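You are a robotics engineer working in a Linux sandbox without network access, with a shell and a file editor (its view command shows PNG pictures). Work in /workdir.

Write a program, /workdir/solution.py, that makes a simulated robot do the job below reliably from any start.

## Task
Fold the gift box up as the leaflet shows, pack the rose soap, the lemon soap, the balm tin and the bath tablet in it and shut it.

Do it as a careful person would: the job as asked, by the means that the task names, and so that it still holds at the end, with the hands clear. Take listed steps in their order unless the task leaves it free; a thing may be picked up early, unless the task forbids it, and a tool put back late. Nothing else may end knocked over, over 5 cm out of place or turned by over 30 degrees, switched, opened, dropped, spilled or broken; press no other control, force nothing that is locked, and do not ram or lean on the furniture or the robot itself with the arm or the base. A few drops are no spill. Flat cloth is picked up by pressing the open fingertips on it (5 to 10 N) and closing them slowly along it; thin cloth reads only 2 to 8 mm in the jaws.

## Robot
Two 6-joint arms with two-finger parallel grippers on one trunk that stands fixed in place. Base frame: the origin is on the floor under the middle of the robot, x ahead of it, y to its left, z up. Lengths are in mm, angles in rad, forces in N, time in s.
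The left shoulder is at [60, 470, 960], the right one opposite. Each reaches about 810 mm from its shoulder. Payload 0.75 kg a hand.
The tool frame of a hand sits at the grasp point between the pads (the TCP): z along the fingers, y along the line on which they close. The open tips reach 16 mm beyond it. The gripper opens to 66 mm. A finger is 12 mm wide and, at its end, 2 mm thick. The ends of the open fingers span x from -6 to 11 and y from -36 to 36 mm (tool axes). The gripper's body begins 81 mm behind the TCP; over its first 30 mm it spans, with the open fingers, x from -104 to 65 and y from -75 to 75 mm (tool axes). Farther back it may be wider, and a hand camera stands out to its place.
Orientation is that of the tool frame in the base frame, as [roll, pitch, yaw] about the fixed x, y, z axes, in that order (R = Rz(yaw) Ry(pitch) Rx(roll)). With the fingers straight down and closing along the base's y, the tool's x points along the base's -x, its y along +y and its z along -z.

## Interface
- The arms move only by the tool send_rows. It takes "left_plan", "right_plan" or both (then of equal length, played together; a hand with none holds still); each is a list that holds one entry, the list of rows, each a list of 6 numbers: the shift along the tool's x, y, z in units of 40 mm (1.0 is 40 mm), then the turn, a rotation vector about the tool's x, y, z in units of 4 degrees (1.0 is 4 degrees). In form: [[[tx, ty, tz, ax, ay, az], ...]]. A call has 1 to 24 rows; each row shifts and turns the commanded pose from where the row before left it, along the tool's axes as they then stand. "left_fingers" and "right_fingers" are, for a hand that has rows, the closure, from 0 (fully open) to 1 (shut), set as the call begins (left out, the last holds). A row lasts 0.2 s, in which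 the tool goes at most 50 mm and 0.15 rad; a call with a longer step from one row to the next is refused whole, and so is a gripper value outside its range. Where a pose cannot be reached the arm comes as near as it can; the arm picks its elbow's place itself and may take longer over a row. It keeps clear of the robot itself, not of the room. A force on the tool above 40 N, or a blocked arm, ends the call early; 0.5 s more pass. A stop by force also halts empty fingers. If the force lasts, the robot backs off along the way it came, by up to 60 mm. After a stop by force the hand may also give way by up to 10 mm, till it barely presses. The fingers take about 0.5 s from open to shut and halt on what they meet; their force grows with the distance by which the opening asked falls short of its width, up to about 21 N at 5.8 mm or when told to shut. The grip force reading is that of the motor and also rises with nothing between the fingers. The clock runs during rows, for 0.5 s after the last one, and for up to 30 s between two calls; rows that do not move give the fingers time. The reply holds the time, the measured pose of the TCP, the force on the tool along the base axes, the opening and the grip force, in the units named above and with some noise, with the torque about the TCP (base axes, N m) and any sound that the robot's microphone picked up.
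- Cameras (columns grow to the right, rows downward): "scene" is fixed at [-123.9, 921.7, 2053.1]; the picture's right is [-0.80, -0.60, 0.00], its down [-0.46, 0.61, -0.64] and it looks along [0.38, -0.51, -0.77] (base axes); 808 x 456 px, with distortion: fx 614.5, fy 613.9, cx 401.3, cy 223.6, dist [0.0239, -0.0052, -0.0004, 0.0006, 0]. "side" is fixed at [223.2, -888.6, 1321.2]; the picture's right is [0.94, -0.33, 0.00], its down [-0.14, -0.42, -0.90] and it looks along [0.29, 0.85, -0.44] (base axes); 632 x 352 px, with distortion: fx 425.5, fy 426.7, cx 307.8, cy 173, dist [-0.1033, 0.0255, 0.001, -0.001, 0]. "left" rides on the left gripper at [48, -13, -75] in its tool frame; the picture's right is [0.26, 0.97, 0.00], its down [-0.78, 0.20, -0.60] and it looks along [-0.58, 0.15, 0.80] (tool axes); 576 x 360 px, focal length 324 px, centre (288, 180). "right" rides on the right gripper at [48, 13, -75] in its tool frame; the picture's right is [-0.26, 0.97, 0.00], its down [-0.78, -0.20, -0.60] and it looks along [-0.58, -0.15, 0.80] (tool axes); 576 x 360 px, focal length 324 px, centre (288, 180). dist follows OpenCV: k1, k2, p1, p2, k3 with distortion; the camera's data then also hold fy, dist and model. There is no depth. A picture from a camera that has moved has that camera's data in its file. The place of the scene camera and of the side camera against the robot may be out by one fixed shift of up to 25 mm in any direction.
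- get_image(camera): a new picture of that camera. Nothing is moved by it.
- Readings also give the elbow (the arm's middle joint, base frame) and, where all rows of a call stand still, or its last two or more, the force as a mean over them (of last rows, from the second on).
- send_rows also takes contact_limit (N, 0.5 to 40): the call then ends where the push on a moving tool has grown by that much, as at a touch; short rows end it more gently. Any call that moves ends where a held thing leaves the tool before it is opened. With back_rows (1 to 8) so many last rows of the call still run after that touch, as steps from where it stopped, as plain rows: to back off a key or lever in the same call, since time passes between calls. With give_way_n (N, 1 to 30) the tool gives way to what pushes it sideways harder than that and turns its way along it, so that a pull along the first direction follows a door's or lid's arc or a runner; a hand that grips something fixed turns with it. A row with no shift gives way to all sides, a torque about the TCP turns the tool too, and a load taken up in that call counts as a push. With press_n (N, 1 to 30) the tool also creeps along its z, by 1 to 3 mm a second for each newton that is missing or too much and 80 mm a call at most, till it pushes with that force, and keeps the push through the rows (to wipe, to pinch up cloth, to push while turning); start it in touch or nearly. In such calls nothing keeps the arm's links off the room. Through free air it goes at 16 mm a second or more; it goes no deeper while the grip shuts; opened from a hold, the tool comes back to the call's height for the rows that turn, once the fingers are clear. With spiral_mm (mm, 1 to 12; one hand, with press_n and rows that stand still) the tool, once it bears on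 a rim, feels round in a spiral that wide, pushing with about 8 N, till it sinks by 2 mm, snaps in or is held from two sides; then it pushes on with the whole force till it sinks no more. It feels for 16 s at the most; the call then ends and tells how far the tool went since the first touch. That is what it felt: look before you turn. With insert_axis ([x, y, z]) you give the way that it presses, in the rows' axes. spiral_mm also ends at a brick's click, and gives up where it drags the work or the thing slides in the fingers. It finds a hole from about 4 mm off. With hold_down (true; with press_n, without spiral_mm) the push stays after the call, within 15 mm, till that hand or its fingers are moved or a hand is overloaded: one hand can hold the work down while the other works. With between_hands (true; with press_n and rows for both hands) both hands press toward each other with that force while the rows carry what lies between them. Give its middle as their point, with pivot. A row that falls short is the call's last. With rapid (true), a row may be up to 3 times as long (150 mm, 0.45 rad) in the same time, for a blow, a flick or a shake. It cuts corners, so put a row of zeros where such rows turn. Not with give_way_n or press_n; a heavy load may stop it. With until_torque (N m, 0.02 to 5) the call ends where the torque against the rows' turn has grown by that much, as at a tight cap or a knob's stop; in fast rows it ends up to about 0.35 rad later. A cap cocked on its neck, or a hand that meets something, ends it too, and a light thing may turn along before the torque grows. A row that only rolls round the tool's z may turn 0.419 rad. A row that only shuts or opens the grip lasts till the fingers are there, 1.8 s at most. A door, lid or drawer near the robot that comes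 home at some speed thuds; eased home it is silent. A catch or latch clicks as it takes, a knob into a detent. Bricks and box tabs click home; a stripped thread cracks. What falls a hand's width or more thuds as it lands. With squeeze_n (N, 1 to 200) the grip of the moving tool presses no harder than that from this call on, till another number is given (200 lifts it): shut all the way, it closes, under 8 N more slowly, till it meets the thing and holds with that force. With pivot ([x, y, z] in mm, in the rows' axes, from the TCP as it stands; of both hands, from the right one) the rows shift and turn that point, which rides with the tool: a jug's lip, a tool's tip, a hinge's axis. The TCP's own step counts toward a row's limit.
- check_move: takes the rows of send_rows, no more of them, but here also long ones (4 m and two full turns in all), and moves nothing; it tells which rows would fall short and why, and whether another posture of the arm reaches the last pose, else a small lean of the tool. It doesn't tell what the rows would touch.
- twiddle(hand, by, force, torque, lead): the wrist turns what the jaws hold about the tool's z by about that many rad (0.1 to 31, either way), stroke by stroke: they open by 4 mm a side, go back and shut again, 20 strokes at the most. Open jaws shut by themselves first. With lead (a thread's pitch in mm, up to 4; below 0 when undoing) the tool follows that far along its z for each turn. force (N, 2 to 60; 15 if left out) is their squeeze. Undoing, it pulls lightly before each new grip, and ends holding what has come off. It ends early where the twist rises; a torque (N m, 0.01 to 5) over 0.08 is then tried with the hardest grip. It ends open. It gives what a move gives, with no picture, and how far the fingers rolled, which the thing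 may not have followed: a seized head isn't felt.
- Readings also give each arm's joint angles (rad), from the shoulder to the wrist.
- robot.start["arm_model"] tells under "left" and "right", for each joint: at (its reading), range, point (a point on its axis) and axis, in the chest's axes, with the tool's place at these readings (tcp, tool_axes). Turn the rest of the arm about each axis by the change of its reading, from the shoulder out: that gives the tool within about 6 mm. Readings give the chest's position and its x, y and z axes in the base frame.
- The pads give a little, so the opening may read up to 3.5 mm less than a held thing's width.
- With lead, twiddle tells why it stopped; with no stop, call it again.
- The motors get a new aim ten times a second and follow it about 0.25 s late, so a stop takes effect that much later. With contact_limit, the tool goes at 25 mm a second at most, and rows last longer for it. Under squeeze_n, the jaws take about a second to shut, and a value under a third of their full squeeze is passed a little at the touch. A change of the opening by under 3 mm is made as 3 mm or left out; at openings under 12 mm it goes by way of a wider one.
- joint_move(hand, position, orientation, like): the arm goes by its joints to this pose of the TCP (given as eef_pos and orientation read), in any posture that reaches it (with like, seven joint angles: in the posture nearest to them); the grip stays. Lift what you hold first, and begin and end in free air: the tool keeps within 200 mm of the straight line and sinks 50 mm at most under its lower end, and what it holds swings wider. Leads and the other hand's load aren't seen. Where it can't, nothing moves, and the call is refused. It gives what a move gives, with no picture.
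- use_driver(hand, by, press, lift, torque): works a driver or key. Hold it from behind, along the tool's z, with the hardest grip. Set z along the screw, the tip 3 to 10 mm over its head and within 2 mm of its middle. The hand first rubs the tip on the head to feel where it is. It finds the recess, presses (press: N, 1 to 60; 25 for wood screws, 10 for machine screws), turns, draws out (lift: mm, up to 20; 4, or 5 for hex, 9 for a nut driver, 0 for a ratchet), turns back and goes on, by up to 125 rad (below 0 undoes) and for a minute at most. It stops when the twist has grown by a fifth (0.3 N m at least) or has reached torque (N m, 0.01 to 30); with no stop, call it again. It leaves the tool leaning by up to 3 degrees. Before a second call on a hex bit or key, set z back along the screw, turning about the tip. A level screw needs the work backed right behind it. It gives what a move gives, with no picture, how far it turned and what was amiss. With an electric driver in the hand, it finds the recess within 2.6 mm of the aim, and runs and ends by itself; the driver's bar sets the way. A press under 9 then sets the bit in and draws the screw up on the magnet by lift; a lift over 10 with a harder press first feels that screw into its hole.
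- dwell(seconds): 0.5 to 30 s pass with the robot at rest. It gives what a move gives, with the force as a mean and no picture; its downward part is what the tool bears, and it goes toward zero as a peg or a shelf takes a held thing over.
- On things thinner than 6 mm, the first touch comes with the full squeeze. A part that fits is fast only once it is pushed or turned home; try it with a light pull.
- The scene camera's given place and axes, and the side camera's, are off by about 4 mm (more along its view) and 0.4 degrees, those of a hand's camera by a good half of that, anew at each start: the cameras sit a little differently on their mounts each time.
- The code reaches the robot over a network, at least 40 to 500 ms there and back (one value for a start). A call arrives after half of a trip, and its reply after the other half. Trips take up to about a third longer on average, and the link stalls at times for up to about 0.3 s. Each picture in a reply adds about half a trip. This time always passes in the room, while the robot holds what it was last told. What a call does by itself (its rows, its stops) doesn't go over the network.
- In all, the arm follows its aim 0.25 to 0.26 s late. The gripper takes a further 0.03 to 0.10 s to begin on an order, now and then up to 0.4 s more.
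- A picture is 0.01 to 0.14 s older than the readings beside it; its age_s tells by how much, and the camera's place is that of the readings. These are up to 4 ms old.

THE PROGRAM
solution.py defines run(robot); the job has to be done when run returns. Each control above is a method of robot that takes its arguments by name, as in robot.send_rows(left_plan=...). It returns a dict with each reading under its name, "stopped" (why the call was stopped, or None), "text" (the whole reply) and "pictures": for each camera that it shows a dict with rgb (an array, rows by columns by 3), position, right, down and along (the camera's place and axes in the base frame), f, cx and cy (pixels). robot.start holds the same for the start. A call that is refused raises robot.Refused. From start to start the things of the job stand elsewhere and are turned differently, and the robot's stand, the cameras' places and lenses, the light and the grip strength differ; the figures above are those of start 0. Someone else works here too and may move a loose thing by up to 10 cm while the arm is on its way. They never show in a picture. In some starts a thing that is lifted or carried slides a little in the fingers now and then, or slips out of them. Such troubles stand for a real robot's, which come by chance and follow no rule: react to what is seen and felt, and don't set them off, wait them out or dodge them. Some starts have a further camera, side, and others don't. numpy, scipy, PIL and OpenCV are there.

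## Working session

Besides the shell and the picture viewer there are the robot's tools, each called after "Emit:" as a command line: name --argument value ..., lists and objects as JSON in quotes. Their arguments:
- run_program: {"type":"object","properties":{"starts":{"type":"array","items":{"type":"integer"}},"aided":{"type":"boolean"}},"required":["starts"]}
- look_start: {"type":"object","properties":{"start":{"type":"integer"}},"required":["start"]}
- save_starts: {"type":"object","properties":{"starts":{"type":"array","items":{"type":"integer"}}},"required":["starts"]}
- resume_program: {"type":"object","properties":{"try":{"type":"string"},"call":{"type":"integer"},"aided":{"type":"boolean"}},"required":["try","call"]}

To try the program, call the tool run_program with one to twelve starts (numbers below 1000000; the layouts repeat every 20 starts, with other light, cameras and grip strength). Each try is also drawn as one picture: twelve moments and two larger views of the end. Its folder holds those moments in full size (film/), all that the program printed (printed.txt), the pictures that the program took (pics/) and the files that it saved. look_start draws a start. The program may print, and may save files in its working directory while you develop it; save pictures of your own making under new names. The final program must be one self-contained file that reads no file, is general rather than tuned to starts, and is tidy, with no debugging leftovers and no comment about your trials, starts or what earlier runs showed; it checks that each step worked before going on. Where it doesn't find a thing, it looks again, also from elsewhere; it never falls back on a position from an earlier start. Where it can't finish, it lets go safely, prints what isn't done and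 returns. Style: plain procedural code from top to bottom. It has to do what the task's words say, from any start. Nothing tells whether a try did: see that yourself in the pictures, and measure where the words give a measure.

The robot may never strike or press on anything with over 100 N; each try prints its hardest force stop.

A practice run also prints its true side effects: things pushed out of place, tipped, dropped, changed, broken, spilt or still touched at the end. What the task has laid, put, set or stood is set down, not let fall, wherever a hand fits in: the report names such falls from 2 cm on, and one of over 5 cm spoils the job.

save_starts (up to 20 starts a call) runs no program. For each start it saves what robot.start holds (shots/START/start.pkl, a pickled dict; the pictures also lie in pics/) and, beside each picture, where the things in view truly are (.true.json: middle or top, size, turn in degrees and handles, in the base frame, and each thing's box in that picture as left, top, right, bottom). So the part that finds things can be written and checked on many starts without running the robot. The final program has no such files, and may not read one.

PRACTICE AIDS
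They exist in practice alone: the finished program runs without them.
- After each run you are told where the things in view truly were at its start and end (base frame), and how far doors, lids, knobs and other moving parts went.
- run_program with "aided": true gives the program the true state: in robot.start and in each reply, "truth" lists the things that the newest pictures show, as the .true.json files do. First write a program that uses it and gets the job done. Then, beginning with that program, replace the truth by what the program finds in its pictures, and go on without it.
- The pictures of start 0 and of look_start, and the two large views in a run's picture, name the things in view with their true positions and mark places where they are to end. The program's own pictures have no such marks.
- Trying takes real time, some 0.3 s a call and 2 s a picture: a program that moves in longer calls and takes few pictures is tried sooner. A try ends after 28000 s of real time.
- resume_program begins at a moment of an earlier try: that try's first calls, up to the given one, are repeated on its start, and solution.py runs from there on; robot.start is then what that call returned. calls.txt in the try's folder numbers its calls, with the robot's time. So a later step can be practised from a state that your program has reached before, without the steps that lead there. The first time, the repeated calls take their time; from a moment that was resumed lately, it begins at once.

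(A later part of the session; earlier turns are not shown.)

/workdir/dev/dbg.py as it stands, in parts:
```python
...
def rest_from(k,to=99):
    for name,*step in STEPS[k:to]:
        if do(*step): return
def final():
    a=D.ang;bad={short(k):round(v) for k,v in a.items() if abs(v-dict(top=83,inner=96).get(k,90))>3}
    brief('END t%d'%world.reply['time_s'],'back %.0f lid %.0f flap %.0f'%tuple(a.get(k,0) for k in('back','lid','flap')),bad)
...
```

```bash
cd /workdir && sed -n 1,200p src/6_lid.py
```

```text
# ---------------------------------------------------------------- the lid

def lid_frame(back, lid):
    """The middle of the lid's crease, and axes across the lid, along it and out of its inner face."""
    cos, sin = unit(back + lid)
    return np.r_[0, (-81.5, 1.5) + 43.2 * unit(180 - back)], np.array([X, (0, -cos, sin), (0, sin, cos)]).T


def lid_stop(lid_angles, place, R, force=NONE):
    """A stop whose place and force are given along the lid's axes."""
    origin, axes = lid_frame(*lid_angles)
    return at(origin + axes @ place, R, axes @ force)


def lid_angles():
    return angle('back'), angle('lid')


def hold_tray():
    hold_down('left', np.array([0, 0, 3]), aim(-90, 30))


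def observe_lid(guesses=({},)):
    origin, axes = lid_frame(*lid_angles())
    observe('right', origin + axes @ (0, 115, 0), aim(90, 0, 0), 250, guesses)


def lift_lid():
    """Presses a finger's pad against the flat flap's edge and leads that edge up round the lid's crease."""
    R, length, push = aim(90, 12, 90), 187.3, 7
    finger, rim = np.sign(-R[1, 1]), np.array([0, -312, -low_corner(R)[2]])
    travel('right', at(rim + (0, -8, 25), R), 80, finger, 30)
    move('right', [at(rim + (0, -8, 3), R), at(rim + (0, -8, -1), R, -8 * Z), at(rim - 8 * Y, R, -3 * Z), at(rim + 2 * Y, R, 3 * (Y - Z))],
         finger, step=4)
    move('right', [at(rim, R, push * Y - 3 * Z)], finger, step=4, rest=1, brace=braced('left', push * Y))
    crease = rim + (length + np.clip((felt_tip('right', finger) - rim)[1], -5, 5)) * Y

    def arc(degrees, effort=1, clear=0):
        cos, sin = unit(degrees)
        along, normal = np.array([0, -cos, sin]), np.array([0, sin, cos])
        force = np.interp(degrees, (0, 17, 45), (0, 1, 0.5)) * normal - push * along - 3 * max(0, 1 - degrees / 10) * Z
        return crease + (length + clear) * along, R, effort * force

    for low, high in ((0, 6), (6, 20), (20, 40), (40, 55)):
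        move('right', [at(*arc(a)) for a in np.linspace(low, high, 7)[1:]], finger, step=6, brace=braced('left', arc(high)[2]))
        if (felt_tip('right', finger) - arc(high)[0])[1] > 14:
            settle('right')
            move('right', [here('right'), here('right', (0, -10, 30))], step=10, brace=braced('left', NONE))
            break
    else:
        move('right', [at(*arc(55, 0.3)), at(*arc(43, 0, 6)), at(*arc(27, 0, 14))], finger, step=6, brace=braced('left', NONE))
    unsettle()
    expect({'lid': 0.55 * (high - 10)}, 10)


def raise_back():
    """Takes hold of the lifted lid and draws the back wall up by it."""
    def stop(back, lid, pull=0, along=162):
        return lid_stop((back, lid), (0, along, 0), aim(90, np.clip(90 - back - lid, -5, 40), 90), pull * Y)

    travel('right', stop(0, 4, 0, 210), 170, -1, 60)
    move('right', [stop(0, lid, 0, 160) for lid in (4, 20, 35, 55)], -1, step=15)
    move('right', [stop(0, 55)], 0, 0, rest=3)
    move('right', [stop(*a) for a in ((0, 55, 4), (15, 55, 7), (30, 50, 6), (45, 45, 6), (60, 40, 6), (45, 30), (28, 25))], step=8)
    grip('right', FULL_WIDTH)
    move('right', [stop(28, 25, 0, 215)])
    unsettle()
    expect({'back': 28, 'lid': 18}, 8)


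def fold_back():
    hold_tray()
    for attempt in range(6):
        observe_lid([{'back': back, 'lid': lid} for back, lid in ((0, 0), (0, 10), (0, 22), (15, 20), (28, 18))])
        if angle('back') > 18:
            return
        if sum(lid_angles()) > 9:
            raise_back()
        else:
            lift_lid()
    raise Failed('the back wall would not rise')


def twist_wing(s):
    """Pinches a wing from beyond the lid's end and turns it in round its crease."""
    lid = lid_angles()

    def stop(degrees, along=115):
        out, up = 22 * unit(degrees)
        return lid_stop(lid, (s * (72 + out), along, up), aim(90, 90 - sum(lid), 90 - s * degrees))

    start = angle(WINGS[s])
    travel('right', stop(start, 215), 200, width=FULL_WIDTH)
    move('right', [stop(start)], step=15)
    grip('right', 0)
    move('right', [stop(degrees) for degrees in (*np.linspace(start, 110, 10), 95, 80, 68, 55)], step=8)
    grip('right', 24)
    move('right', [stop(55, 200)])
    unsettle()
    expect({WINGS[s]: 52})


def crush_wing(s):
    """Pushes a wing over and squeezes it flat onto the lid, so that it springs back to a right angle."""
    lid, start = lid_angles(), angle(WINGS[s])

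    def pose(roll):
        return aim(90, 90 - sum(lid), 90 - s * (roll - 180))

    def stop(degrees, roll, push, off=1.5, along=114):
        out, up = 29 * unit(degrees) + off * unit(degrees - 90) - 8 * unit(roll)
        return lid_stop(lid, (s * (72 + out), along, up), pose(roll), s * push * unit(degrees + 90)[0] * X)

    finger = np.sign(pose(180)[:, 1] @ lid_frame(*lid)[1][:, 2])
    travel('right', stop(start, 118, 0, 14, 205), 200, finger, FULL_WIDTH)
    move('right', [stop(start, 118, 0, 14)], finger, step=15)
    move('right', [stop(degrees, 118, push) for degrees, push in zip(np.linspace(start, 100, 4), (0, 3, 5, 6))] + [stop(118, 122, 6)],
         finger, step=5, brace=braced('left', -8 * s * X))
    grip('right', 0, 5, squeeze_n=10)
    move('right', [lid_stop(lid, (42 * s, 114, 2), pose(150)), lid_stop(lid, (47 * s, 114, 2), pose(178))], step=5, rest=1,
         brace=braced('left', NONE))
    grip('right', 0, squeeze_n=200)
    grip('right', 30)
    move('right', [lid_stop(lid, (47 * s, 205, 2), pose(178))])
    unsettle()
    expect({WINGS[s]: 90})


WINGS = {-1: 'near wing', 1: 'far wing'}


def fold_wing(s):
    hold_tray()
    for attempt in range(6):
        observe_lid(each(WINGS[s], (0, 30, 52, 75, 92)))
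        if stands(WINGS[s], 86 - attempt):
            return
        (twist_wing if angle(WINGS[s]) < 40 else crush_wing)(s)
    raise Failed(f'the {WINGS[s]} would not stay in')


def twist_flap():
    """Pinches the flap and turns it in round its crease."""
    rest = lid_angles()
    low = (rest[0] - 6, rest[1] - 6)

    def stop(lid, degrees, off=0):
        origin, axes = lid_frame(*lid)
        R = turn(X, 90 - sum(lid) - degrees) @ turn(Y, -35) @ aim(90, 0, 90)
        return at(origin + axes @ np.r_[-5, (153.3, 0) + 12 * unit(degrees)] - off * R[:, 2], R)

    start = angle('flap')
    travel('right', stop(rest, start, 58), 200, width=FULL_WIDTH)
    move('right', [stop(rest, start)], step=15)
    grip('right', 0)
    move('right', [stop(low, degrees) for degrees in (*np.linspace(start, 110, 10)[1:], 95, 80)] + [stop(rest, 55)], step=8)
    grip('right', 40)
    move('right', [stop(rest, 55, 58)])
    unsettle()
    expect({'flap': 54})


def fold_flap():
    hold_tray()
    for attempt in range(4):
        observe_lid(each('flap', (0, 30, 55)))
        if stands('flap', 42):
            return
        twist_flap()
    raise Failed('the flap would not stay in')


# ---------------------------------------------------------------- shutting

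def push_stop(back, lid, push=0, along=75, off=1.5):
    """The right hand's stop with both fingertips against the lid's outer face."""
    origin, axes = lid_frame(back, lid)
    R = aim(90, 50, 0)
    return at(origin + axes @ (0, along, -off) + R[:, 0] * np.interp(back + lid, (130, 150), (5.5, -8.5)), R, push * axes[:, 2])


def tuck_stop(lid, along, pad, push=0, pull=0, off=1.5):
    """The left hand's stop with its back finger on the lid's outer face, meeting it at the angle pad."""
    return lid_stop((88, lid), (0, along, -off), aim(-90, pad + lid - 182, -90), np.array([0, -pull, push]))


def raise_lid():
    """Pushes the lid up and over while the left hand holds the front wall down."""
    back, lid = lid_angles()
    hold_down('left', np.array([0, 79, 44]), aim(-90, 45), 14)
    travel('right', push_stop(back, lid, 0, 205, 30), 230, width=50)
    move('right', [push_stop(back, lid, 0, along, off) for along, off in ((150, 28), (85, 14), (85, 1.5))], step=12)
    if np.linalg.norm(felt_tip('right') - in_box(here('right')[0])) > 22:
        raise Failed('the hand did not get under the lid')
    way = ((40, 28, 1, 82), (55, 34, 1.5, 78), (70, 40, 2, 75), (82, 44, 2, 75), (90, 48, 2.5, 75), (91, 55, 3, 75))
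    move('right', [push_stop(max(b, back), max(l, min(lid, 55)), push, along) for b, l, push, along in way], step=7)
    move('right', [(*push_stop(90, 56)[:2], -3.5 * Z)])
    settle('left')
    move('left', [here('left'), here('left', (0, 0, 5)), here('left', (0, 30, 22)), here('left', (0, 80, 65))], step=15)
```

```bash
cd /workdir && sed -n '/checkpoint 8/,$p' runs/111_start56/out.txt | cut -c1-200 | head -90; cat runs/111_start56/sum.txt | cut -c1-900
```

```text
== checkpoint 8 call 286
288 LOOK right n5 hits313 1.02 m0.01 s[293, 268, 255] [397.4 -44.8 839.1   0.1] 
-- twist_wing -1
290 r[-94 -202 103] e[-2 0 1] o66
291 grip r 0->2.0
293 r[-85 -189 116] e[-2 1 0] o2 nw=91 flap=-3 nw=56
294 grip r 24->23.8 nw=51
297 LOOK right n5 hits343 1.12 m0.01 s[325, 320, 313] [396.3 -45.8 839.2  -0.3] 
-- crush_wing -1
299 r[-105 -199 105] e[-1 0 1] o66
300 r[-64 -190 114] e[0 0 2] o66 flap=1 nw=111 lid=18
301 grip r 0->43.5 nw=126 flap=11 lid=22
302 r[-47 -202 101] e[1 0 1] o15 nw=148 flap=1 lid=16
303 grip r 0->4.1 nw=172
304 grip r 30->30.3 nw=124
306 r[-20 -261 233] e[-1 0 0] o66 back=26
307 LOOK right n5 hits290 1.11 m0.01 s[266, 249, 241] [397.3 -46.7 839.3   1.5] 
## 8@307:TC
== checkpoint 9 call 307
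309 LOOK right n5 hits301 1.23 m0.01 s[276, 235, 223] [397.4 -46.7 839.3   1.6] 
-- twist_wing 1
311 r[94 -208 95] e[-1 2 0] o66
312 grip r 0->2.0
314 r[85 -197 109] e[-2 -2 -2] o2 fw=92 flap=-24 lid=5 fw=55 flap=-9
315 grip r 24->24.1 fw=52
316 r[85 -262 163] e[-1 0 -1] o24 back=29
318 LOOK right n10 hits290 1.05 m0.04 s[256, 255, 237] [396.6 -46.3 839.3   0.9] back=23/29
-- crush_wing 1
321 r[105 -219 78] e[-2 2 2] o66 lid=-1
322 r[64 -212 90] e[1 -1 2] o66 box(403,-49 y-1 t0) fw=115 flap=-6 lid=1
323 grip r 0->35.7 box(402,-49 y-4 t0) fw=126 flap=14 lid=8
324 r[47 -221 74] e[-2 -2 0] o14 fw=152 flap=2 lid=4
325 grip r 0->4.4 fw=172
326 grip r 30->30.6 fw=126 lid=-1
328 r[-20 -279 206] e[0 1 0] o66 back=25
329 LOOK right n5 hits328 1.18 m0.00 s[297, 219, 202] [394.2 -46.8 839.3  -3.5] 
## 9@329:TC
== checkpoint 10 call 329
331 LOOK right n3 hits335 1.21 m0.00 s[290, 149, 86] [394.2 -46.9 839.3  -3.5] 
-- twist_flap
334 r[-5 -271 88] e[-2 2 0] o66
335 grip r 0->2.0
FAILED the right hand cannot reach [ 372. -324.  898.]
335 r[-5 -263 94] e[-2 -6 -8] o2
337 l[1 11 80] e[0 0 1] o50 box(404,-49 y-4 t0) nw=92
338 l[-153 469 231] e[1 0 0] o66 fw=92
340 grip r 26->25.8
341 r[-28 -299 141] e[-1 1 0] o26
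343 LOOK scene n1 hits114 0.50 m0.07 s[65] [399.4 -47.9 839.3  -4.4] 
345 l[0 -10 8] e[-1 1 -3] o50
347 LOOK right n3 hits314 1.17 m0.00 s[267, 145, 58] [396.6 -46.5 839.3  -3.7] 
-- twist_flap
349 r[-38 -314 109] e[-2 2 1] o66 box(404,-47 y-4 t0)
350 r[-5 -271 88] e[-1 1 0] o66
351 grip r 0->2.0
FAILED the right hand cannot reach [ 374. -323.  899.]
351 r[-5 -262 95] e[0 -8 -7] o2
353 l[2 11 80] e[2 1 1] o50
356 grip r 26->25.8
357 r[-28 -299 143] e[-1 1 -2] o26
359 LOOK scene n1 hits112 0.50 m0.07 s[63] [398.9 -46.9 839.4  -4.3] 
361 l[0 -10 8] e[-2 -1 -3] o49
362 r[-20 -281 202] e[1 2 0] o66 box(405,-45 y-4 t0)
363 LOOK right n3 hits345 1.28 m0.00 s[298, 174, 94] [397.  -43.9 839.4  -3.7] 
-- twist_flap
366 r[-5 -271 89] e[-1 1 -1] o66
367 grip r 0->2.0
FAILED the right hand cannot reach [ 374. -321.  899.]
367 r[-5 -262 95] e[-1 -7 -9] o2
369 l[0 8 80] e[3 1 0] o50
371 r[-5 -269 87] e[1 1 1] o2 box(408,-44 y-4 t0)
372 grip r 26->25.8
373 r[-28 -298 142] e[-1 1 -1] o26
## 10@374:F<335:the right hand cannot reach [ 372. -324.  898.]>F<351:the right hand cannot reach [ 374. -323.  899.]>F<367:the right hand cannot reach [ 374. -321.  899.]>
== checkpoint 11 call 374
PRINT Stopped, since the right hand cannot reach [ 374. -321.  899.]. Not done: the flap, packing, shutting
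## END t956 back 25 lid -1 flap 2 {'back': 25, 'flap': 2, 'lid': -1}
0@29:f
1@69:pp<43:row 5 (left hand): the held thing left the tool; the co>fppp
2@102:S
3@136:tS
4@167:EE
5@207:EE
6@254:tRO
7@286:LB
8@307:TC
9@329:TC
10@374:F<335:the right hand cannot reach [ 372. -324.  898.]>F<351:the right hand cannot reach [ 374. -323.  899.]>F<367:the right hand cannot reach [ 374. -321.  899.]>
END t956 back 25 lid -1 flap 2 {'back': 25, 'flap': 2, 'lid': -1}
```

```bash
cd /workdir && cat src/1_core.py
```

```text
"""Fold the gift box as its leaflet shows, pack the four toiletries in it and shut it.

One Kalman filter holds the arms' and cameras' errors, the box's place and the angle of every crease.
It is fed by matching a model of the card to pictures. All folding moves are given in the box's frame:
origin on the counter under the middle of the base, y toward the front wall, x away from the robot.
Lengths are in mm, forces in N, crease and tool angles in degrees.
"""
from types import SimpleNamespace

import cv2
import numpy as np
from scipy.spatial.transform import Rotation

HANDS = ('left', 'right')
OTHER = {'left': 'right', 'right': 'left'}
SIDE = {'left': 1, 'right': -1}
X, Y, Z = np.eye(3)
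NONE = np.zeros(3)
world = SimpleNamespace()


class Failed(Exception):
    """A step did not work."""


# ---------------------------------------------------------------- geometry

def rot(vector):
    return cv2.Rodrigues(np.array(vector, float))[0]


def rotvec(R):
    return Rotation.from_matrix(R).as_rotvec()


def turn(axis, degrees):
    return rot(np.radians(degrees) * axis)


def aim(heading, tilt, roll=0):
    """Fingers down, swung by tilt toward heading, then rolled about themselves."""
    return turn(Z, heading) @ turn(Y, 180 - tilt) @ turn(Z, roll)


def unit(degrees):
    return np.array([np.cos(np.radians(degrees)), np.sin(np.radians(degrees))])


# ---------------------------------------------------------------- the arms

JOINT_AXES = np.array([-Z, Y, Y, -Z, Y, -Z])
REAL_JOINTS = [0, 1, 3, 4, 5, 6]
STIFFNESS = np.array([56, 245, 160, 48, 80, 32])              # N m per rad
SAG = np.array([0, 2.8, 2.8, 9, 5, 0]) / 1000                 # rad per N m of weight
FRICTION = np.array([5.1, 2.5, 3.3, 2, 3, 5.5]) / 1000        # rad by which a moving joint trails
LOAD_FRICTION = np.array([0, 1.4, 1.7, 4, 0, 0]) / 1000       # and more per N m of weight
FULL_WIDTH = 66
TIP = 17


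def read_pose(reply, hand):
    return np.array(reply[hand + '_eef_pos'], float), Rotation.from_euler('xyz', reply[hand + '_orientation']).as_matrix()


def picture_axes(picture):
    return np.array([picture['right'], picture['down'], picture['along']], float).T


def new_arm(start, hand):
    model = start['arm_model'][hand]
    points = np.array([model['point'][i] for i in REAL_JOINTS] + [model['tcp']])
    points[0] = points[1]
    R, links, limits = np.eye(3), [], []
    for axis, i, link in zip(JOINT_AXES, REAL_JOINTS, np.diff(points, axis=0)):
        sense = np.sign(R @ axis @ model['axis'][i])
        R = R @ rot(axis * sense * model['at'][i])
        links.append(R.T @ link)
        limits.append(sorted(sense * np.array(model['range'][i])))
    p, R = read_pose(start, hand)
    picture = start['pictures'][hand]
    arm = SimpleNamespace(shoulder=points[0] + start['chest position'], links=np.array(links), limits=np.array(limits),
                          camera_place=R.T @ (picture['position'] - p), camera_axes=R.T @ picture_axes(picture),
                          sent=(p, R), wanted=(p, R), force=NONE, drift=np.zeros(6), width=FULL_WIDTH)
    arm.q = inverse(arm, p, R)[0]
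    return arm


def forward(arm, q):
    """The tool's place and axes, and each joint's place and axis."""
    R, p, points, axes = np.eye(3), arm.shoulder, [], []
    for angle, axis, link in zip(q, JOINT_AXES, arm.links):
        points.append(p)
        axes.append(R @ axis)
        R = R @ rot(axis * angle)
        p = p + R @ link
    return p, R, np.array(points), np.array(axes)


def inverse(arm, p, R):
    """Joint angles for a tool pose, and how much room they leave (below zero: out of reach)."""
    upper, fore = np.linalg.norm(arm.links[1]), arm.links[2, 2] + arm.links[3, 2]
    wrist = p - R[:, 2] * (arm.links[4, 2] + arm.links[5, 2]) - arm.shoulder
    span = np.linalg.norm(wrist)
    bend = np.arccos(np.clip((span ** 2 - upper ** 2 - fore ** 2) / (2 * upper * fore), -1, 1))
    lean = np.arccos(wrist[2] / span) - np.arctan2(fore * np.sin(bend), upper + fore * np.cos(bend))
    crank = np.arctan2(arm.links[1, 0], arm.links[1, 2])
    waist = -np.arctan2(wrist[1], wrist[0])
    M = rot(-Y * (lean + bend)) @ rot(Z * waist) @ R
    q = np.array([waist, lean - crank, bend + crank,
                  -np.arctan2(M[1, 2], M[0, 2]), np.arccos(np.clip(M[2, 2], -1, 1)), -np.arctan2(M[2, 1], -M[2, 0])])
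    return q, min((q - arm.limits[:, 0]).min(), (arm.limits[:, 1] - q).min(), q[4] - 0.15, (upper + fore - span - 4) / 150)


def true_pose(hand, q, state=None):
    """Where the tool really is when the motors stand at q."""
    state = world.state if state is None else state
    error = state[PART[hand]]
    p, R = forward(world.arms[hand], q + error[:6] + state[PART['sway']])[:2]
    return p + error[6:9], R


def motor_angles(hand, p, R):
    error = world.state[PART[hand]]
    q, room = inverse(world.arms[hand], p - error[6:9], R)
    return q - error[:6], room


def command(arm, q, drift, lever, force):
    """The pose to ask for so that the soft joints come to rest at q and push with force at the tool point lever."""
    p, R, points, axes = forward(arm, q)
    centres = [(points[1] + points[2]) / 2, (points[2] + points[4]) / 2, p + R @ (-15, 0, -90)]
    weight = np.zeros(6)
    for centre, newtons, last in zip(centres, (8.8, 7.8, 8.3), (2, 3, 6)):
        weight[:last] += np.sum(np.cross(centre - points, -newtons * Z) * axes, 1)[:last] / 1000
    push = np.sum(np.cross(p + R @ lever - points, force) * axes, 1) / 1000
    return forward(arm, q - SAG * weight + drift * (FRICTION + LOAD_FRICTION * np.abs(weight)) + push / STIFFNESS)[:2]


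def tip_lever(finger, width):
    """The end of finger -1 or +1, or the middle between both ends (0), in the tool's frame."""
    return np.array([0, finger * width / 2, TIP])


def above_stand(p, R, width):
    """Raises a commanded pose where a fingertip would dip toward the robot's own stand."""
    tips = [p + R @ tip_lever(finger, width) for finger in (-1, 1)]
    return p + max(0, *(841 - 0.75 * max(x - 176, 0) - z for x, _, z in tips)) * Z, R


def plan(hand, stops, finger, width, step):
    """Commands that lead a fingertip straight through the stops (place, orientation, force)."""
    arm = world.arms[hand]
    q, drift, opening, force, commands = arm.q, arm.drift, arm.width, arm.force, []
    p, R = true_pose(hand, q)
    p = p + R @ tip_lever(finger, opening)
    for p_end, R_end, force_end in stops:
        q_start, (q_end, room) = q, motor_angles(hand, p_end - R_end @ tip_lever(finger, width), R_end)
        if room < -0.02:
            raise Failed(f'the {hand} hand cannot reach {np.round(p_end)}')
        count = 1 + int(max(np.linalg.norm(p_end - p) / step, np.abs(q_end - q).max() / 0.1, np.linalg.norm(force_end - force) / 6))
        for share in np.linspace(0, 1, count + 1)[1:]:
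            opening += np.clip(width - opening, -22, 22)
            lever, blend = tip_lever(finger, opening), q_start + share * (q_end - q_start)
            R = true_pose(hand, blend)[1]
            straight, room = motor_angles(hand, p + share * (p_end - p) - R @ lever, R)
            q_next = straight if room > -0.02 else blend
            drift, q = np.clip(drift + (q_next - q) / 0.002, -1, 1), q_next
            commands.append(above_stand(*command(arm, q, drift, lever, force + share * (force_end - force)), opening))
        p, force = p_end, force_end
    return commands, dict(q=q, drift=drift, force=force, width=width, wanted=commands[-1])


def rows_for(arm, commands):
    rows, (p, R) = [], arm.sent
    for p_next, R_next in commands:
        swing = rotvec(R.T @ R_next)
        count = 1 + int(max(np.linalg.norm(p_next - p) / 48, np.linalg.norm(swing) / 0.145))
        for i in range(count):
            shift = (R @ rot(swing * i / count)).T @ (p_next - p) / count
            rows.append([*(shift / 40).tolist(), *(np.degrees(swing) / count / 4).tolist()])
        p, R = p_next, R_next
    arm.sent = p, R
    return rows


def take_over(hand):
    """Holds the hand where it is, so that the pose from which the next rows start is known exactly."""
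    arm = world.arms[hand]
    p, R = arm.sent = command(arm, inverse(arm, *read_pose(world.reply, hand))[0], np.zeros(6), NONE, NONE)
    try:
        world.robot.joint_move(hand=hand, position=p.tolist(), orientation=Rotation.from_matrix(R).as_euler('xyz').tolist(),
                               like=world.reply[hand + '_joint angles'])
    except world.robot.Refused:
        pass


def play(commands, rest=0, **options):
    """Sends each hand's commands. Tells whether they ran to their end."""
    rows = {hand: rows_for(world.arms[hand], commands[hand]) for hand in commands}
    count = max(map(len, rows.values())) + rest
    for first in range(0, count, 24):
        plans = {hand + '_plan': [(rows[hand] + [[0] * 6] * count)[first:min(first + 24, count)]] for hand in rows}
        reply = world.reply = world.robot.send_rows(**plans, **options)
        world.clicks += reply['text'].count('click')
        if reply['stopped'] or 'out of reach' in reply['text']:
            for hand in HANDS if reply['stopped'] else rows:
                take_over(hand)
            return False
    return True


def perform(commands, rest, slip_ends=False, **options):
    """Plays commands, going on where the robot only stopped because card shifted in the fingers."""
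    done = play(commands, rest, **options)
    if not done and not slip_ends and 'held thing' in str(world.reply['stopped']):
        options.pop('squeeze_n', None)
        done = play({hand: [world.arms[hand].wanted] for hand in HANDS}, rest, **options)
    if not done:
        for hand, arm in world.arms.items():
            arm.q, arm.force = inverse(arm, *read_pose(world.reply, hand))[0], NONE
        raise Failed(f"a hand was stopped ({world.reply['stopped'] or 'out of reach'})")


def fingers(hand, width):
    return {hand + '_fingers': float(np.clip(1 - width / FULL_WIDTH, 0, 1))}


def move(hand, stops, finger=0, width=None, step=25, rest=0, brace=None, **options):
    """Leads a fingertip through the stops; the other hand meanwhile goes through the stops in brace."""
    width = world.arms[hand].width if width is None else width
    if width != world.arms[hand].width:
        options |= fingers(hand, width)
    plans = {hand: plan(hand, stops, finger, width, step)}
    if brace:
        plans[OTHER[hand]] = plan(OTHER[hand], brace, 0, world.arms[OTHER[hand]].width, step)
    for h in plans:
        vars(world.arms[h]).update(plans[h][1])
    perform({h: plans[h][0] for h in plans}, rest, **options)


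def grip(hand, width, rest=3, **options):
    """Sets the opening with the arm at rest and returns what it reads."""
    world.arms[hand].width = width
    perform({hand: []}, rest, **fingers(hand, width), **options)
    return world.reply[hand + '_opening']


def box_frame():
    x, y, z, yaw = world.state[PART['box']]
    return turn(Z, yaw), np.array([x, y, z])


def at(place, R, force=NONE):
    """A stop given in the box's frame."""
    axes, origin = box_frame()
    return origin + axes @ place, axes @ R, axes @ force


def in_box(p):
    axes, origin = box_frame()
    return axes.T @ (p - origin)


def here(hand, shift=NONE, force=NONE):
    """The stop where the hand was last sent, with a shift and a force along the box's axes."""
    p, R = true_pose(hand, world.arms[hand].q)
    return p + TIP * R[:, 2] + box_frame()[0] @ shift, R, box_frame()[0] @ force


def felt_tip(hand, finger=0):
    """Where a fingertip has got to, in the box's frame."""
    p, R = true_pose(hand, inverse(world.arms[hand], *read_pose(world.reply, hand))[0])
    return in_box(p + R @ tip_lever(finger, world.reply[hand + '_opening']))


def reachable(hand, stop, room=0.03):
    return motor_angles(hand, stop[0] - TIP * stop[1][:, 2], stop[1])[1] > room
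```

```bash
cd /workdir && cp -r src dev/src_v4 && python3 - <<'E'
import re
p='src/6_lid.py';s=open(p).read()
s=s.replace("    low = (rest[0] - 6, rest[1] - 6)\n","    low = (rest[0] - 6, max(rest[1] - 6, 38 - rest[0]))\n")
open(p,'w').write(s)
E
sh dev/b.sh runs/111_start56/ck_10.pkl <<'E'
def test(robot):
    D.tries=2;rest_from(10);final()
E
sed -n 200,260p src/6_lid.py; cat src/7_run.py
```

```text
def tuck_lid():
    """Takes the lid over with the left hand, steers the flap in behind the front wall and presses the lid down."""
    def backstop(force):
        return [at((0, -86, 34), aim(90, 60, 0), force * Y)]

    move('left', [at((0, 140, 170), aim(-90, 35, -90)), tuck_stop(57, 135, 160, off=25)], -1, FULL_WIDTH, step=20)
    move('left', [tuck_stop(57, 135, 160), tuck_stop(65, 135, 150, 1.5)], -1, step=6)
    move('right', [push_stop(90, 57, 0, 60, 15), at((0, -105, 70), aim(90, 60, 0)), at((0, -100, 34), aim(90, 60, 0))] + backstop(0), step=10)
    move('left', [tuck_stop(67, 135, 115, 1.5)], -1, step=6)
    move('left', [tuck_stop(67, 135, 115, 1.5)], -1, 47, rest=1)
    move('left', [tuck_stop(67, 122, 115, 1.5, 4)], -1, step=4, brace=backstop(2.5))
    pull = 7
    for lid, push in ((67, 1.5), (70, 1.5), (76, 2), (81, 2.5), (85, 2.5)):  # the flap is kept some 6 mm inside the wall
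        stop = tuck_stop(lid, 110, 115, push, pull)
        move('left', [stop], -1, step=4, brace=backstop(0.65 * pull))
        bend = (felt_tip('right') - in_box(backstop(0)[0][0]) - felt_tip('left', -1) + in_box(stop[0]))[1]
        pull = np.clip(pull + 0.45 * (6 - bend), 2, 11)
    move('left', [tuck_stop(86, 111, 110, 3), tuck_stop(86, 111, 96, 3)], -1, step=4, brace=backstop(0))
    move('left', [tuck_stop(88, 110, 90, 4)], -1, step=4, rest=1)
    move('left', [tuck_stop(86, 110, 90, off=off) for off in (4, 60)], -1, step=8, brace=[at((0, -125, 60), aim(90, 60, 0))])
    unsettle(8, 3)


def press_lid():
    """Presses the lid home with one fingertip till the other meets the front wall's top, so that it ends flush."""
    hold_down('left', np.array([0, 64, 46]), aim(-60, 0), 14)
    let_go('left')


def shut():
    states = [dict(back=88, lid=lid, flap=89) for lid in (91, 85)] + [dict(back=b, lid=l, flap=55) for b, l in ((45, 40), (15, 20))]
    observe_lid([{}] + states)
    for _ in range(6):
        tucked = sum(lid_angles()) > 160
        if tucked:
            press_lid()
        else:
            raise_lid()
            tuck_lid()
        expect(states[0], 6)
        shot = observe('left', (0, 40, 40), aim(-90, 10), 260, states)
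        if tucked and sum(lid_angles()) > 176.5 and shot.misfit < 0.18:
            return
    raise Failed('the lid would not stay shut')


# ---------------------------------------------------------------- the job

SLOTS_IN_TRAY = {'lemon soap': (-30, -32), 'rose soap': (30, -32), 'balm tin': (-30, 27), 'bath tablet': (30, 27)}


def seen_in_tray(shot, name):
    """The points (x, y) of the tray, a square millimetre each, at which a thing's top shows."""
    axes, origin = box_frame()
    grid = counter_grid((3 + THING_HEIGHT) * Z, 72, 1)
    points = origin + grid @ axes.T
    beside = np.linalg.norm((points - world.things[name][0])[..., :2], axis=2) < 24
    mask = shows(shot, coloured(shot, name), points) | beside & shows(shot, washed_out(shot), points)
    return grid[cv2.morphologyEx(np.uint8(mask), cv2.MORPH_OPEN, np.ones((5, 5))) > 0][:, :2]


def free_slot(name, taken):
    """The place nearest to a thing's own slot that leaves room for it and the fingers."""
    half = np.array([girth(name) / 2 + 11, max(THINGS[name][3], girth(name)) / 2 + 2])
    slots = counter_grid(NONE, 40, 2)[..., :2].reshape(-1, 2)
    slots = slots[np.abs(slots[:, 0]) <= 34]
    return min(slots, key=lambda slot: (np.abs(taken - slot) < half).all(1).sum() + np.linalg.norm(slot - SLOTS_IN_TRAY[name]))


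def pack():
    let_go('left')
    for _ in range(12):
        unsettle(1, 1)
        shot = observe('left', NONE, aim(-90, 8, -90), 250)
        packed = {name: seen_in_tray(shot, name) for name in SLOTS_IN_TRAY}
        loose = [name for name in packed if len(packed[name]) < 0.25 * THINGS[name][3] * THINGS[name][4]]
        if not loose:
            return
        slot = free_slot(loose[0], np.vstack(list(packed.values())))
        shift_thing(loose[0], (at((*slot, 3), np.eye(3))[0], 90 + world.state[PART['box']][3]), 50)
    raise Failed('not everything is in the box')


def withdraw():
    """Opens both hands and takes them away from the box."""
    for hand in HANDS:
        try:
            settle(hand)
            p, R, _ = here(hand)
            move(hand, [(p, R, NONE)])
            if world.reply[hand + '_opening'] > world.arms[hand].width + 0.8:
                grip(hand, min(world.reply[hand + '_opening'] + 24, FULL_WIDTH), squeeze_n=200)
            if in_box(p)[2] < 150:
                move(hand, [(p - 40 * R[:, 2] + rise * Z, R, NONE) for rise in (0, 40)], step=12)
            park(hand)
        except (Failed, world.robot.Refused):
            continue


# What is to be done; the y to which the box is shifted for it and by how much it may be off; and how it is done.
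STEPS = [
    ('finding everything', None, survey, ()),
    ('making room', None, clear_things, (265,)),
    ('the near side', None, fold_side, ('near', -1)),
    ('the far side', (-72, 12), fold_side, ('far', 1)),
    ('the back ears', (-75, 25), fold_ears, ('right', -1)),
    ('the front ears', (-38, 12), fold_ears, ('left', 1)),
    ('the front wall', (-38, 22), fold_front, ()),
    ('the back wall', (-45, 16), fold_back, ()),
    ('the near wing', (-45, 25), fold_wing, (-1,)),
    ('the far wing', (-45, 25), fold_wing, (1,)),
    ('the flap', (-45, 30), fold_flap, ()),
    ('packing', (40, 15), pack, ()),
    ('shutting', (40, 25), shut, ()),
]


def do(place, step, arguments, attempts=3):
    """Runs one step, starting it afresh after a mishap. Returns what went wrong last, or None if it worked."""
    trouble = None
    for attempt in range(attempts):
        try:
            if attempt and step is not survey:
                overview()
            if place:
                y, slack = place
                carry((np.clip(390, world.edge + (90 if y > 0 else 50), world.edge + 140), y), slack)
            step(*arguments)
            return None
        except (Failed, world.robot.Refused) as error:
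            trouble = error
            withdraw()
    return trouble


def run(robot):
    begin(robot)
    for number, (_, *step) in enumerate(STEPS):
        trouble = do(*step)
        if trouble:
            print(f'Stopped, since {trouble}. Not done:', ', '.join(name for name, *_ in STEPS[number:]))
            return
    withdraw()
    print('The box is folded, packed and shut.')
```

Emit:
resume_program --try "111_start56" --call 329 --aided true

```text
start 56: the program ran to its end; ended at 1104 s after 98 calls; force stops 0; side effects: none; picture: runs/112_start56/film.png
truly, at the start (base frame, mm): gift box middle [483.0, -100.0, 839.0], turned 159.0 degrees; rose soap middle [529.0, 217.0, 847.0], turned -101.0 degrees; gift box inside top [482.0, -102.0, 841.0], turned 159.0 degrees; lemon soap middle [453.0, 136.0, 847.0], turned -89.0 degrees; balm tin middle [556.0, 129.0, 847.0], turned 4.0 degrees; bath tablet middle [440.0, 241.0, 847.0], turned 2.0 degrees; gift box right back ear middle [355.0, -161.0, 839.0], turned to 0.0 degrees (shut 90.0, open 0.0); gift box right side middle [391.0, -65.0, 839.0], turned to -0.0 degrees (shut 90.0, open 0.0); gift box right lid wing middle [328.0, -260.0, 839.0], turned to 0.0 degrees (shut 90.0, open 0.0); gift box back wall middle [446.0, -197.0, 839.0], turned to -0.0 degrees (shut 90.0, open 0.0); gift box right front ear middle [428.0, 33.0, 839.0], turned to -0.0 degrees (shut 90.0, open 0.0); gift box lid middle [411.0, -288.0, 839.0], turned to -0.0 degrees (shut 90.0, open 0.0); gift box front wall middle [519.0, -3.0, 839.0], turned to -0.0 degrees (shut 90.0, open 0.0); gift box wall top middle [528.0, 20.0, 839.0], turned to -0.0 degrees (shut 90.0, open 0.0); gift box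 inner wall middle [537.0, 43.0, 839.0], turned to 0.0 degrees (shut 90.0, open 0.0); gift box left back ear middle [538.0, -231.0, 839.0], turned to 0.0 degrees (shut 90.0, open 0.0)
truly, at the end (base frame, mm): gift box middle [445.0, 44.0, 839.0], turned -179.0 degrees; rose soap middle [472.0, 11.0, 850.0], turned -89.0 degrees; gift box inside top [445.0, 42.0, 841.0], turned -179.0 degrees; lemon soap middle [415.0, 10.0, 850.0], turned -89.0 degrees; balm tin middle [415.0, 68.0, 850.0], turned -15.0 degrees; bath tablet middle [473.0, 69.0, 850.0], turned 4.0 degrees; gift box wall top middle [444.0, 123.0, 883.0], turned to 89.3 degrees (shut 90.0, open 0.0); gift box lid flap middle [444.0, 115.0, 865.0], turned to 85.2 degrees (shut 90.0, open 0.0); gift box front wall middle [444.0, 126.0, 861.0], turned to 89.4 degrees (shut 90.0, open 0.0); gift box right front ear middle [395.0, 122.0, 861.0], turned to 89.5 degrees (shut 90.0, open 0.0); gift box inner wall middle [444.0, 119.0, 861.0], turned to 91.3 degrees (shut 90.0, open 0.0); gift box left front ear middle [494.0, 123.0, 861.0], turned to 89.5 degrees (shut 90.0, open 0.0); gift box lid middle [445.0, 37.0, 882.0], turned to 92.8 degrees (shut 90.0, open 0.0); gift box right lid wing middle [374.0, 39.0, 866.0], turned to 92.1 degrees (shut 90.0, open 0.0); gift box right side middle [368.0, 43.0, 861.0], turned to 89.1 degrees (shut 90.0, open 0.0); gift box left lid wing middle [517.0, 41.0, 866.0], turned to 92.2 degrees (shut 90.0, open 0.0)
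truly, parts that move: gift box right back ear turns from 90 (shut) to 0 (open) degrees: 0 at the start, -63.7 to 168.8 on the way, 89.3 at the end; gift box right side turns from 90 (shut) to 0 (open) degrees: -0 at the start, -0 to 157.6 on the way, 89.1 at the end; gift box right lid wing turns from 90 (shut) to 0 (open) degrees: 0 at the start, 0 to 172 on the way, 92.1 at the end; gift box back wall turns from 90 (shut) to 0 (open) degrees: -0 at the start, -2 to 90.6 on the way, 87.2 at the end; gift box right front ear turns from 90 (shut) to 0 (open) degrees: -0 at the start, -68.1 to 165.1 on the way, 89.5 at the end; gift box lid turns from 90 (shut) to 0 (open) degrees: -0 at the start, -2.1 to 92.8 on the way, 92.8 at the end; gift box front wall turns from 90 (shut) to 0 (open) degrees: -0 at the start, -0 to 91.3 on the way, 89.4 at the end; gift box wall top turns from 90 (shut) to 0 (open) degrees: -0 at the start, -0 to 116.8 on the way, 89.3 at the end
```

```bash
cd /workdir && grep -n "low = (rest" src/6_lid.py && cat runs/112_start56/sum.txt | cut -c1-400 && cat src/3_survey.py src/4_things.py
```

```text
145:    low = (rest[0] - 6, max(rest[1] - 6, 38 - rest[0]))
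10@342:F
11@392:pppp
12@427:UP
END t1103 back 87 lid 93 flap 85 {'inner': 92, 'top': 89, 'flap': 85}
# ---------------------------------------------------------------- getting about and looking round

def travel(hand, stop, height, finger=0, width=None):
    """Goes up to a height over the counter, across, and down to a stop."""
    level = box_frame()[1][2] + height
    now = here(hand)
    stops = [(np.r_[p[:2], level], R, NONE) for p, R, _ in (now, stop) if p[2] < level - 5]
    stops = [s for s in stops if reachable(hand, s, 0)]
    move(hand, stops + [stop], finger, width, step=45)


def presses(hand):
    return world.arms[hand].force.any()


def park(hand, y=430):
    place = np.array([270, y * SIDE[hand], COUNTER_HEIGHT + 230])
    if np.linalg.norm(here(hand)[0] - place) > 30:
        travel(hand, (place, aim(0, 0), NONE), 170, width=FULL_WIDTH)


def make_way_for(hand):
    if not presses(OTHER[hand]):
        park(OTHER[hand])


def viewpoint(hand, target, R, distance):
    """A stop from which the hand's camera sees a point of the box's frame above the fingertips, drawn in till it is in reach."""
    arm = world.arms[hand]
    p, R, force = at(target - R @ (arm.camera_place + distance * np.array([-0.42, 0.13 * SIDE[hand], 0.9]) - TIP * Z), R)
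    for _ in range(40):
        if reachable(hand, (p, R), 0.1):
            break
        inward = (arm.shoulder - p) * (1, 1, 0)
        p = p + 8 * inward / np.linalg.norm(inward)
    return p, R, force


def view(hand, target, R, distance=230, height=110, **options):
    make_way_for(hand)
    travel(hand, viewpoint(hand, target, R, distance), height, width=FULL_WIDTH)
    return look(hand, **options)


def overview(guesses=({},)):
    """Looks for the box with the scene camera, moving the free hands farther out of its way if need be."""
    unsettle(10, 5, 8)
    for y in (430, 700):
        for hand in HANDS:
            if not presses(hand):
                park(hand, y)
        if look('scene', guesses):
            return


def heading_to(hand, target):
    """The direction from a shoulder to a point, in the box's frame."""
    x, y, _ = target - in_box(world.arms[hand].shoulder)
    return np.degrees(np.arctan2(y, x))


def find_blank():
    for attempt in range(3):
        shot = take_picture('scene')
        result = fit(shot, search(shot, world.state, 400, range(-45, 46, 3)), world.cov, 8)
        if trusted(result) and result.hits > 200:
            world.state, world.cov = result.state, result.cov
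            return
        for hand in HANDS:
            travel(hand, (np.array([200, (520 + 100 * attempt) * SIDE[hand], COUNTER_HEIGHT + 260]), aim(30 * SIDE[hand], 0), NONE), 200)
    raise Failed('the flat box was not found')


def calibrate(hand):
    """Learns an arm's errors from several views of the flat blank."""
    shots, side = [], SIDE[hand]
    views = [((-20, -20), 0, 5, 0, 330), ((-40, 60), -25, 25, 90, 290), ((-40, -60), -25, 25, -80, 290), ((-30, 40), 10, 0, -40, 250),
             ((-40, -120), -10, 35, -60, 300), ((-40, 0), 0, 15, 60, 300)]
    for (x, y), swing, tilt, roll, distance in views:
        target = np.array([x, y, 0])
        R = aim(heading_to(hand, target) + swing * side, tilt, roll * side)
        shot = view(hand, target, R, distance, 150, reach=(60, 30, 20)[min(len(shots), 2)])
        if shot:
            shots.append(shot)
        if len(shots) == 4:
            calibrate_mount(hand, shots)
            return shots
    raise Failed(f'the {hand} camera did not make out the flat box')


def begin(robot):
    world.robot, world.reply, world.clicks, world.things, world.locked = robot, robot.start, 0, {}, {}
    world.arms = {hand: new_arm(robot.start, hand) for hand in HANDS}
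    world.state, world.cov = np.zeros(len(SPREAD)), np.diag(SPREAD ** 2)
    world.state[PART['box']] = 450, 0, COUNTER_HEIGHT, 0
    for hand in HANDS:
        take_over(hand)


def survey():
    find_blank()
    world.edge = find_edge(calibrate('left') + calibrate('right'))
    park('right')
    look('scene')
    find_things(THINGS, box_frame()[1][1] + 280)


# ---------------------------------------------------------------- the toiletries and the counter

# Hue and its tolerance, least saturation, and the length and width of the coloured part without its rounded edges.
THINGS = {'rose soap': (334, 30, 0.06, 51, 35), 'lemon soap': (55, 14, 0.17, 49.5, 34),
          'balm tin': (220, 14, 0.22, 33, 33), 'bath tablet': (281, 28, 0.13, 40, 40)}
THING_HEIGHT = 18


def washed_out(shot):
    return (shot.rgb.min(2) > 190) & (shot.rgb.max(2) > 245)


def coloured(shot, name, margin=0):
    """The pixels that have a thing's colour once the picture's greys are made grey, and the glare that they enclose."""
    hue, tolerance, least = THINGS[name][:3]
    grey = shot.rgb[(shot.card < 0) & (np.ptp(shot.rgb, axis=2) < 0.18 * shot.light) & ~washed_out(shot)]
    balance = np.median(grey / grey.mean(1, keepdims=True), 0) if len(grey) > 500 else 1
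    rgb = cv2.GaussianBlur(shot.rgb, (0, 0), 0.8 * (shot.name in HANDS) + 0.01) / 255
    hsv = cv2.cvtColor(np.float32(np.where(rgb > 0.985, 1, np.minimum(rgb / balance, 1))), cv2.COLOR_RGB2HSV)
    mask = (np.abs((hsv[..., 0] - hue + 180) % 360 - 180) < tolerance) & (hsv[..., 1] > least + margin) & (hsv[..., 2] > 0.2)
    patches, hulls = cv2.morphologyEx(np.uint8(mask), cv2.MORPH_OPEN, np.ones((2, 2))), np.zeros(mask.shape, np.uint8)
    joint = np.ones((21 if shot.name in HANDS else 5,) * 2)
    for contour in cv2.findContours(cv2.dilate(patches, joint), cv2.RETR_EXTERNAL, cv2.CHAIN_APPROX_SIMPLE)[0]:
        cv2.fillConvexPoly(hulls, cv2.convexHull(contour), 1)
    return mask | (cv2.erode(hulls, joint) > 0) & washed_out(shot)


def shows(shot, pixels, points):
    return sample(np.float32(pixels), project(shot, shot.camera, points)) > 0.5


def spot(shot, name, middle, reach):
    """Where a thing lies within reach of a point on the counter: its place and the heading of its length, or None."""
    (length, width), cell = THINGS[name][3:], 1 if reach < 200 else 2
    grid, contours = counter_grid(middle, reach, cell), []
    for margin in (0, 0.06, 0.12):  # the stricter ones leave out the tint that a thing casts on the counter
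        pixels = coloured(shot, name, margin)
        mask = shows(shot, pixels, grid + THING_HEIGHT * Z)
        if name != 'balm tin':  # the others are coloured down to the counter
            mask &= shows(shot, pixels, grid + Z)
        mask = cv2.morphologyEx(np.uint8(mask), cv2.MORPH_OPEN, np.ones((3, 3)))
        mask = cv2.morphologyEx(mask, cv2.MORPH_CLOSE, np.ones((1 + 12 // cell,) * 2))
        contours += cv2.findContours(mask, cv2.RETR_EXTERNAL, cv2.CHAIN_APPROX_NONE)[0]
    best = (0.3 if shot.name in HANDS else 0.6, None)
    for contour in contours:
        points = grid[contour[:, 0, 1], contour[:, 0, 0], :2].astype(np.float32)
        centre, (a, b), heading = cv2.minAreaRect(points)
        area = cv2.contourArea(points) / (length * width * (0.95 if length > width else 0.785))
        misfit = abs(max(a, b) / length - 1) + abs(min(a, b) / width - 1) + abs(area - 1) / 2
        if misfit < best[0] and 0 < centre[0] - world.edge < 305:
            best = (misfit, (np.array([*centre, middle[2]]), heading + 90 * (a < b) if length > width else None))
    return best[1]


def find_edge(shots):
    """The x of the counter's front edge, where its speckled stone begins."""
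    grid = counter_grid(box_frame()[1] - (160, 0, 0), 330, 2)[125:200]
    votes = np.zeros(len(grid))
    for shot in shots:
        pixels = project(shot, camera_pose(shot, world.state), grid)
        light, card = sample(shot.light, pixels), sample(shot.card, pixels)
        speckle = cv2.blur(np.abs(np.diff(light, axis=1, prepend=0)), (9, 1)) / (light + 20)
        for i in range(7, len(grid) - 7):
            stone, floor = slice(i, i + 6), slice(i - 7, i - 1)
            votes[i] += np.sum((card[stone].mean(0) < -0.6) & (card[floor].max(0) < 0.5) & (light[floor].min(0) > 0)
                               & (speckle[stone].min(0) > 1.5 * np.median(speckle[floor], 0))
                               & (light[i:i + 2].mean(0) > 1.12 * light[i - 3:i - 1].mean(0)))
    if votes.max() < 20:
        raise Failed("the counter's edge was not found")
    return grid[np.argmax(votes), 0, 0] - 1


def glance(name):
    shot = take_picture(name)
    shot.camera = camera_pose(shot, world.state)
    return shot


def on_counter(x, y):
    return np.array([x, y, box_frame()[1][2]])


def find_things(names, y):
    """Notes where things lie, looking along the counter with the left hand's camera, first at y, and with the scene camera."""
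    missing = list(names)
    for camera, shift in (('left', 0), ('scene', 0), ('left', 120), ('left', -150), ('left', -300), ('scene', 0)):
        middle = on_counter(world.edge + 130, np.clip(y + shift, -150, 520))
        if camera == 'left':
            travel('left', viewpoint('left', in_box(middle), aim(heading_to('left', in_box(middle)), 15), 320), 170, width=FULL_WIDTH)
        else:
            park('left', 700)
        shot = glance(camera)
        for name in list(missing):
            found = spot(shot, name, middle, 400)
            if found:
                world.things[name] = found
                missing.remove(name)
        if not missing:
            return
    raise Failed(f'the {missing[0]} was not found')


def girth(name):
    return 36 if 'soap' in name else 41.5


def thing_stop(place, heading, lean, height):
    """The left hand's stop at a thing whose length points along heading, with the fingertips at a height over its underside."""
    R = turn(Z, heading - 90) @ turn(X, -lean) @ aim(0, 0, 90)
    return place + (height - low_corner(R)[2]) * Z + 8 * R[:, 2] * (1, 1, 0), R, NONE


def finger_room(name, heading):
    """How far the open fingers round a thing stay from the other things and from what stands at the back of the counter."""
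    place, across = world.things[name][0], np.r_[unit(heading + 90), 0]
    gaps = [np.linalg.norm(place + side * across - world.things[other][0]) - 30 for other in THINGS if other != name for side in (-32, 32)]
    return min(*gaps, world.edge + 275 - place[0] - 62 * abs(across[0]))


def grasp_for(name, goal):
    """The heading and the least lean at which the left hand reaches both a thing and its goal."""
    place, heading = world.things[name]
    if heading is None:
        headings = sorted(range(90, 191, 20), key=lambda h: -min(finger_room(name, h), 0))[:3]
    else:
        headings = sorted(heading % 180 + np.array([0, -180, 180]), key=lambda h: abs(h - 100))
    for lean in range(8, 40, 4):
        for heading in headings:
            if all(reachable('left', thing_stop(*where, lean, height), 0.08) for where in ((place, heading), goal) for height in (3, 70)):
                return heading, lean
    raise Failed(f'the {name} is out of reach')


def pick(name, goal):
    """Takes a thing in the left hand, looking at it from just above first. Returns how it is held, or None if it is not."""
    for ahead, height in ((25, 75), (10, 110), (40, 85)):
        place, (heading, lean) = world.things[name][0], grasp_for(name, goal)
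        travel('left', thing_stop(place + ahead * np.r_[unit(heading), 0], heading, lean, height), 90, width=FULL_WIDTH)
        found = spot(glance('left'), name, place, 130)
        if not found:
            find_things([name], place[1])
            continue
        world.things[name] = found
        if np.linalg.norm(found[0] - place) < 20:
            break
    else:
        travel('left', thing_stop(world.things[name][0], *grasp_for(name, goal), 75), 90)
    place, (heading, lean) = world.things[name][0], grasp_for(name, goal)
    size = girth(name)
    move('left', [thing_stop(place, heading, lean, height) for height in (35, 3)], width=size + 20, step=12, rest=1)
    if abs(grip('left', 0, 5, squeeze_n=10) - size + 1) < 5:
        return place, heading, lean
    grip('left', FULL_WIDTH, squeeze_n=200)
    move('left', [thing_stop(place, heading, lean, 60)])
    return None


def shift_thing(name, goal, clearance):
    """Tries once to set a thing down at goal (place, heading), carrying it no higher than it must, and notes where it ends."""
    held = pick(name, goal)
    if not held:
        return
    (place, heading, lean), size = held, world.reply['left_opening']
    way = [thing_stop(place, heading, lean, 3 + clearance), thing_stop(*goal, lean, 3 + clearance - (goal[0] - place)[2]),
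           thing_stop(*goal, lean, 14), thing_stop(*goal, lean, 2)]
    try:
        move('left', way, step=20, rest=1, slip_ends=True)
        landed = felt_tip('left')[2] < in_box(way[-1][0])[2] + 11
    except Failed:
        landed = False
    kept = world.reply['left_opening'] > size - 8
    if kept and not landed:
        move('left', [here('left', clearance * Z), way[0], thing_stop(place, heading, lean, 2)], step=12, rest=1)
    grip('left', min(size + 16, FULL_WIDTH), squeeze_n=200)
    move('left', [here('left', 60 * Z)])
    if kept and landed:
        world.things[name] = goal[0], None if world.things[name][1] is None else goal[1]
    else:
        find_things([name], (place + goal[0])[1] / 2)


def clear_things(line):
    """Puts the things that lie where the box is to be folded beyond a line on the left."""
    spots = [on_counter(world.edge + x, line + y) for x, y in ((200, 25), (160, 80), (120, 25), (45, 25), (80, 80), (160, 25), (82, 25))]
    for _ in range(12):
        in_the_way = [name for name in THINGS if world.things[name][0][1] < line]
        if not in_the_way:
            park('left')
            return
        name = max(in_the_way, key=lambda name: world.things[name][0][1])
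        others = np.array([world.things[other][0] for other in THINGS if other != name])
        shift_thing(name, (max(spots, key=lambda p: min(np.linalg.norm(others - p, axis=1).min(), 60)), 90), 27)
    raise Failed('no room could be made for folding')
```

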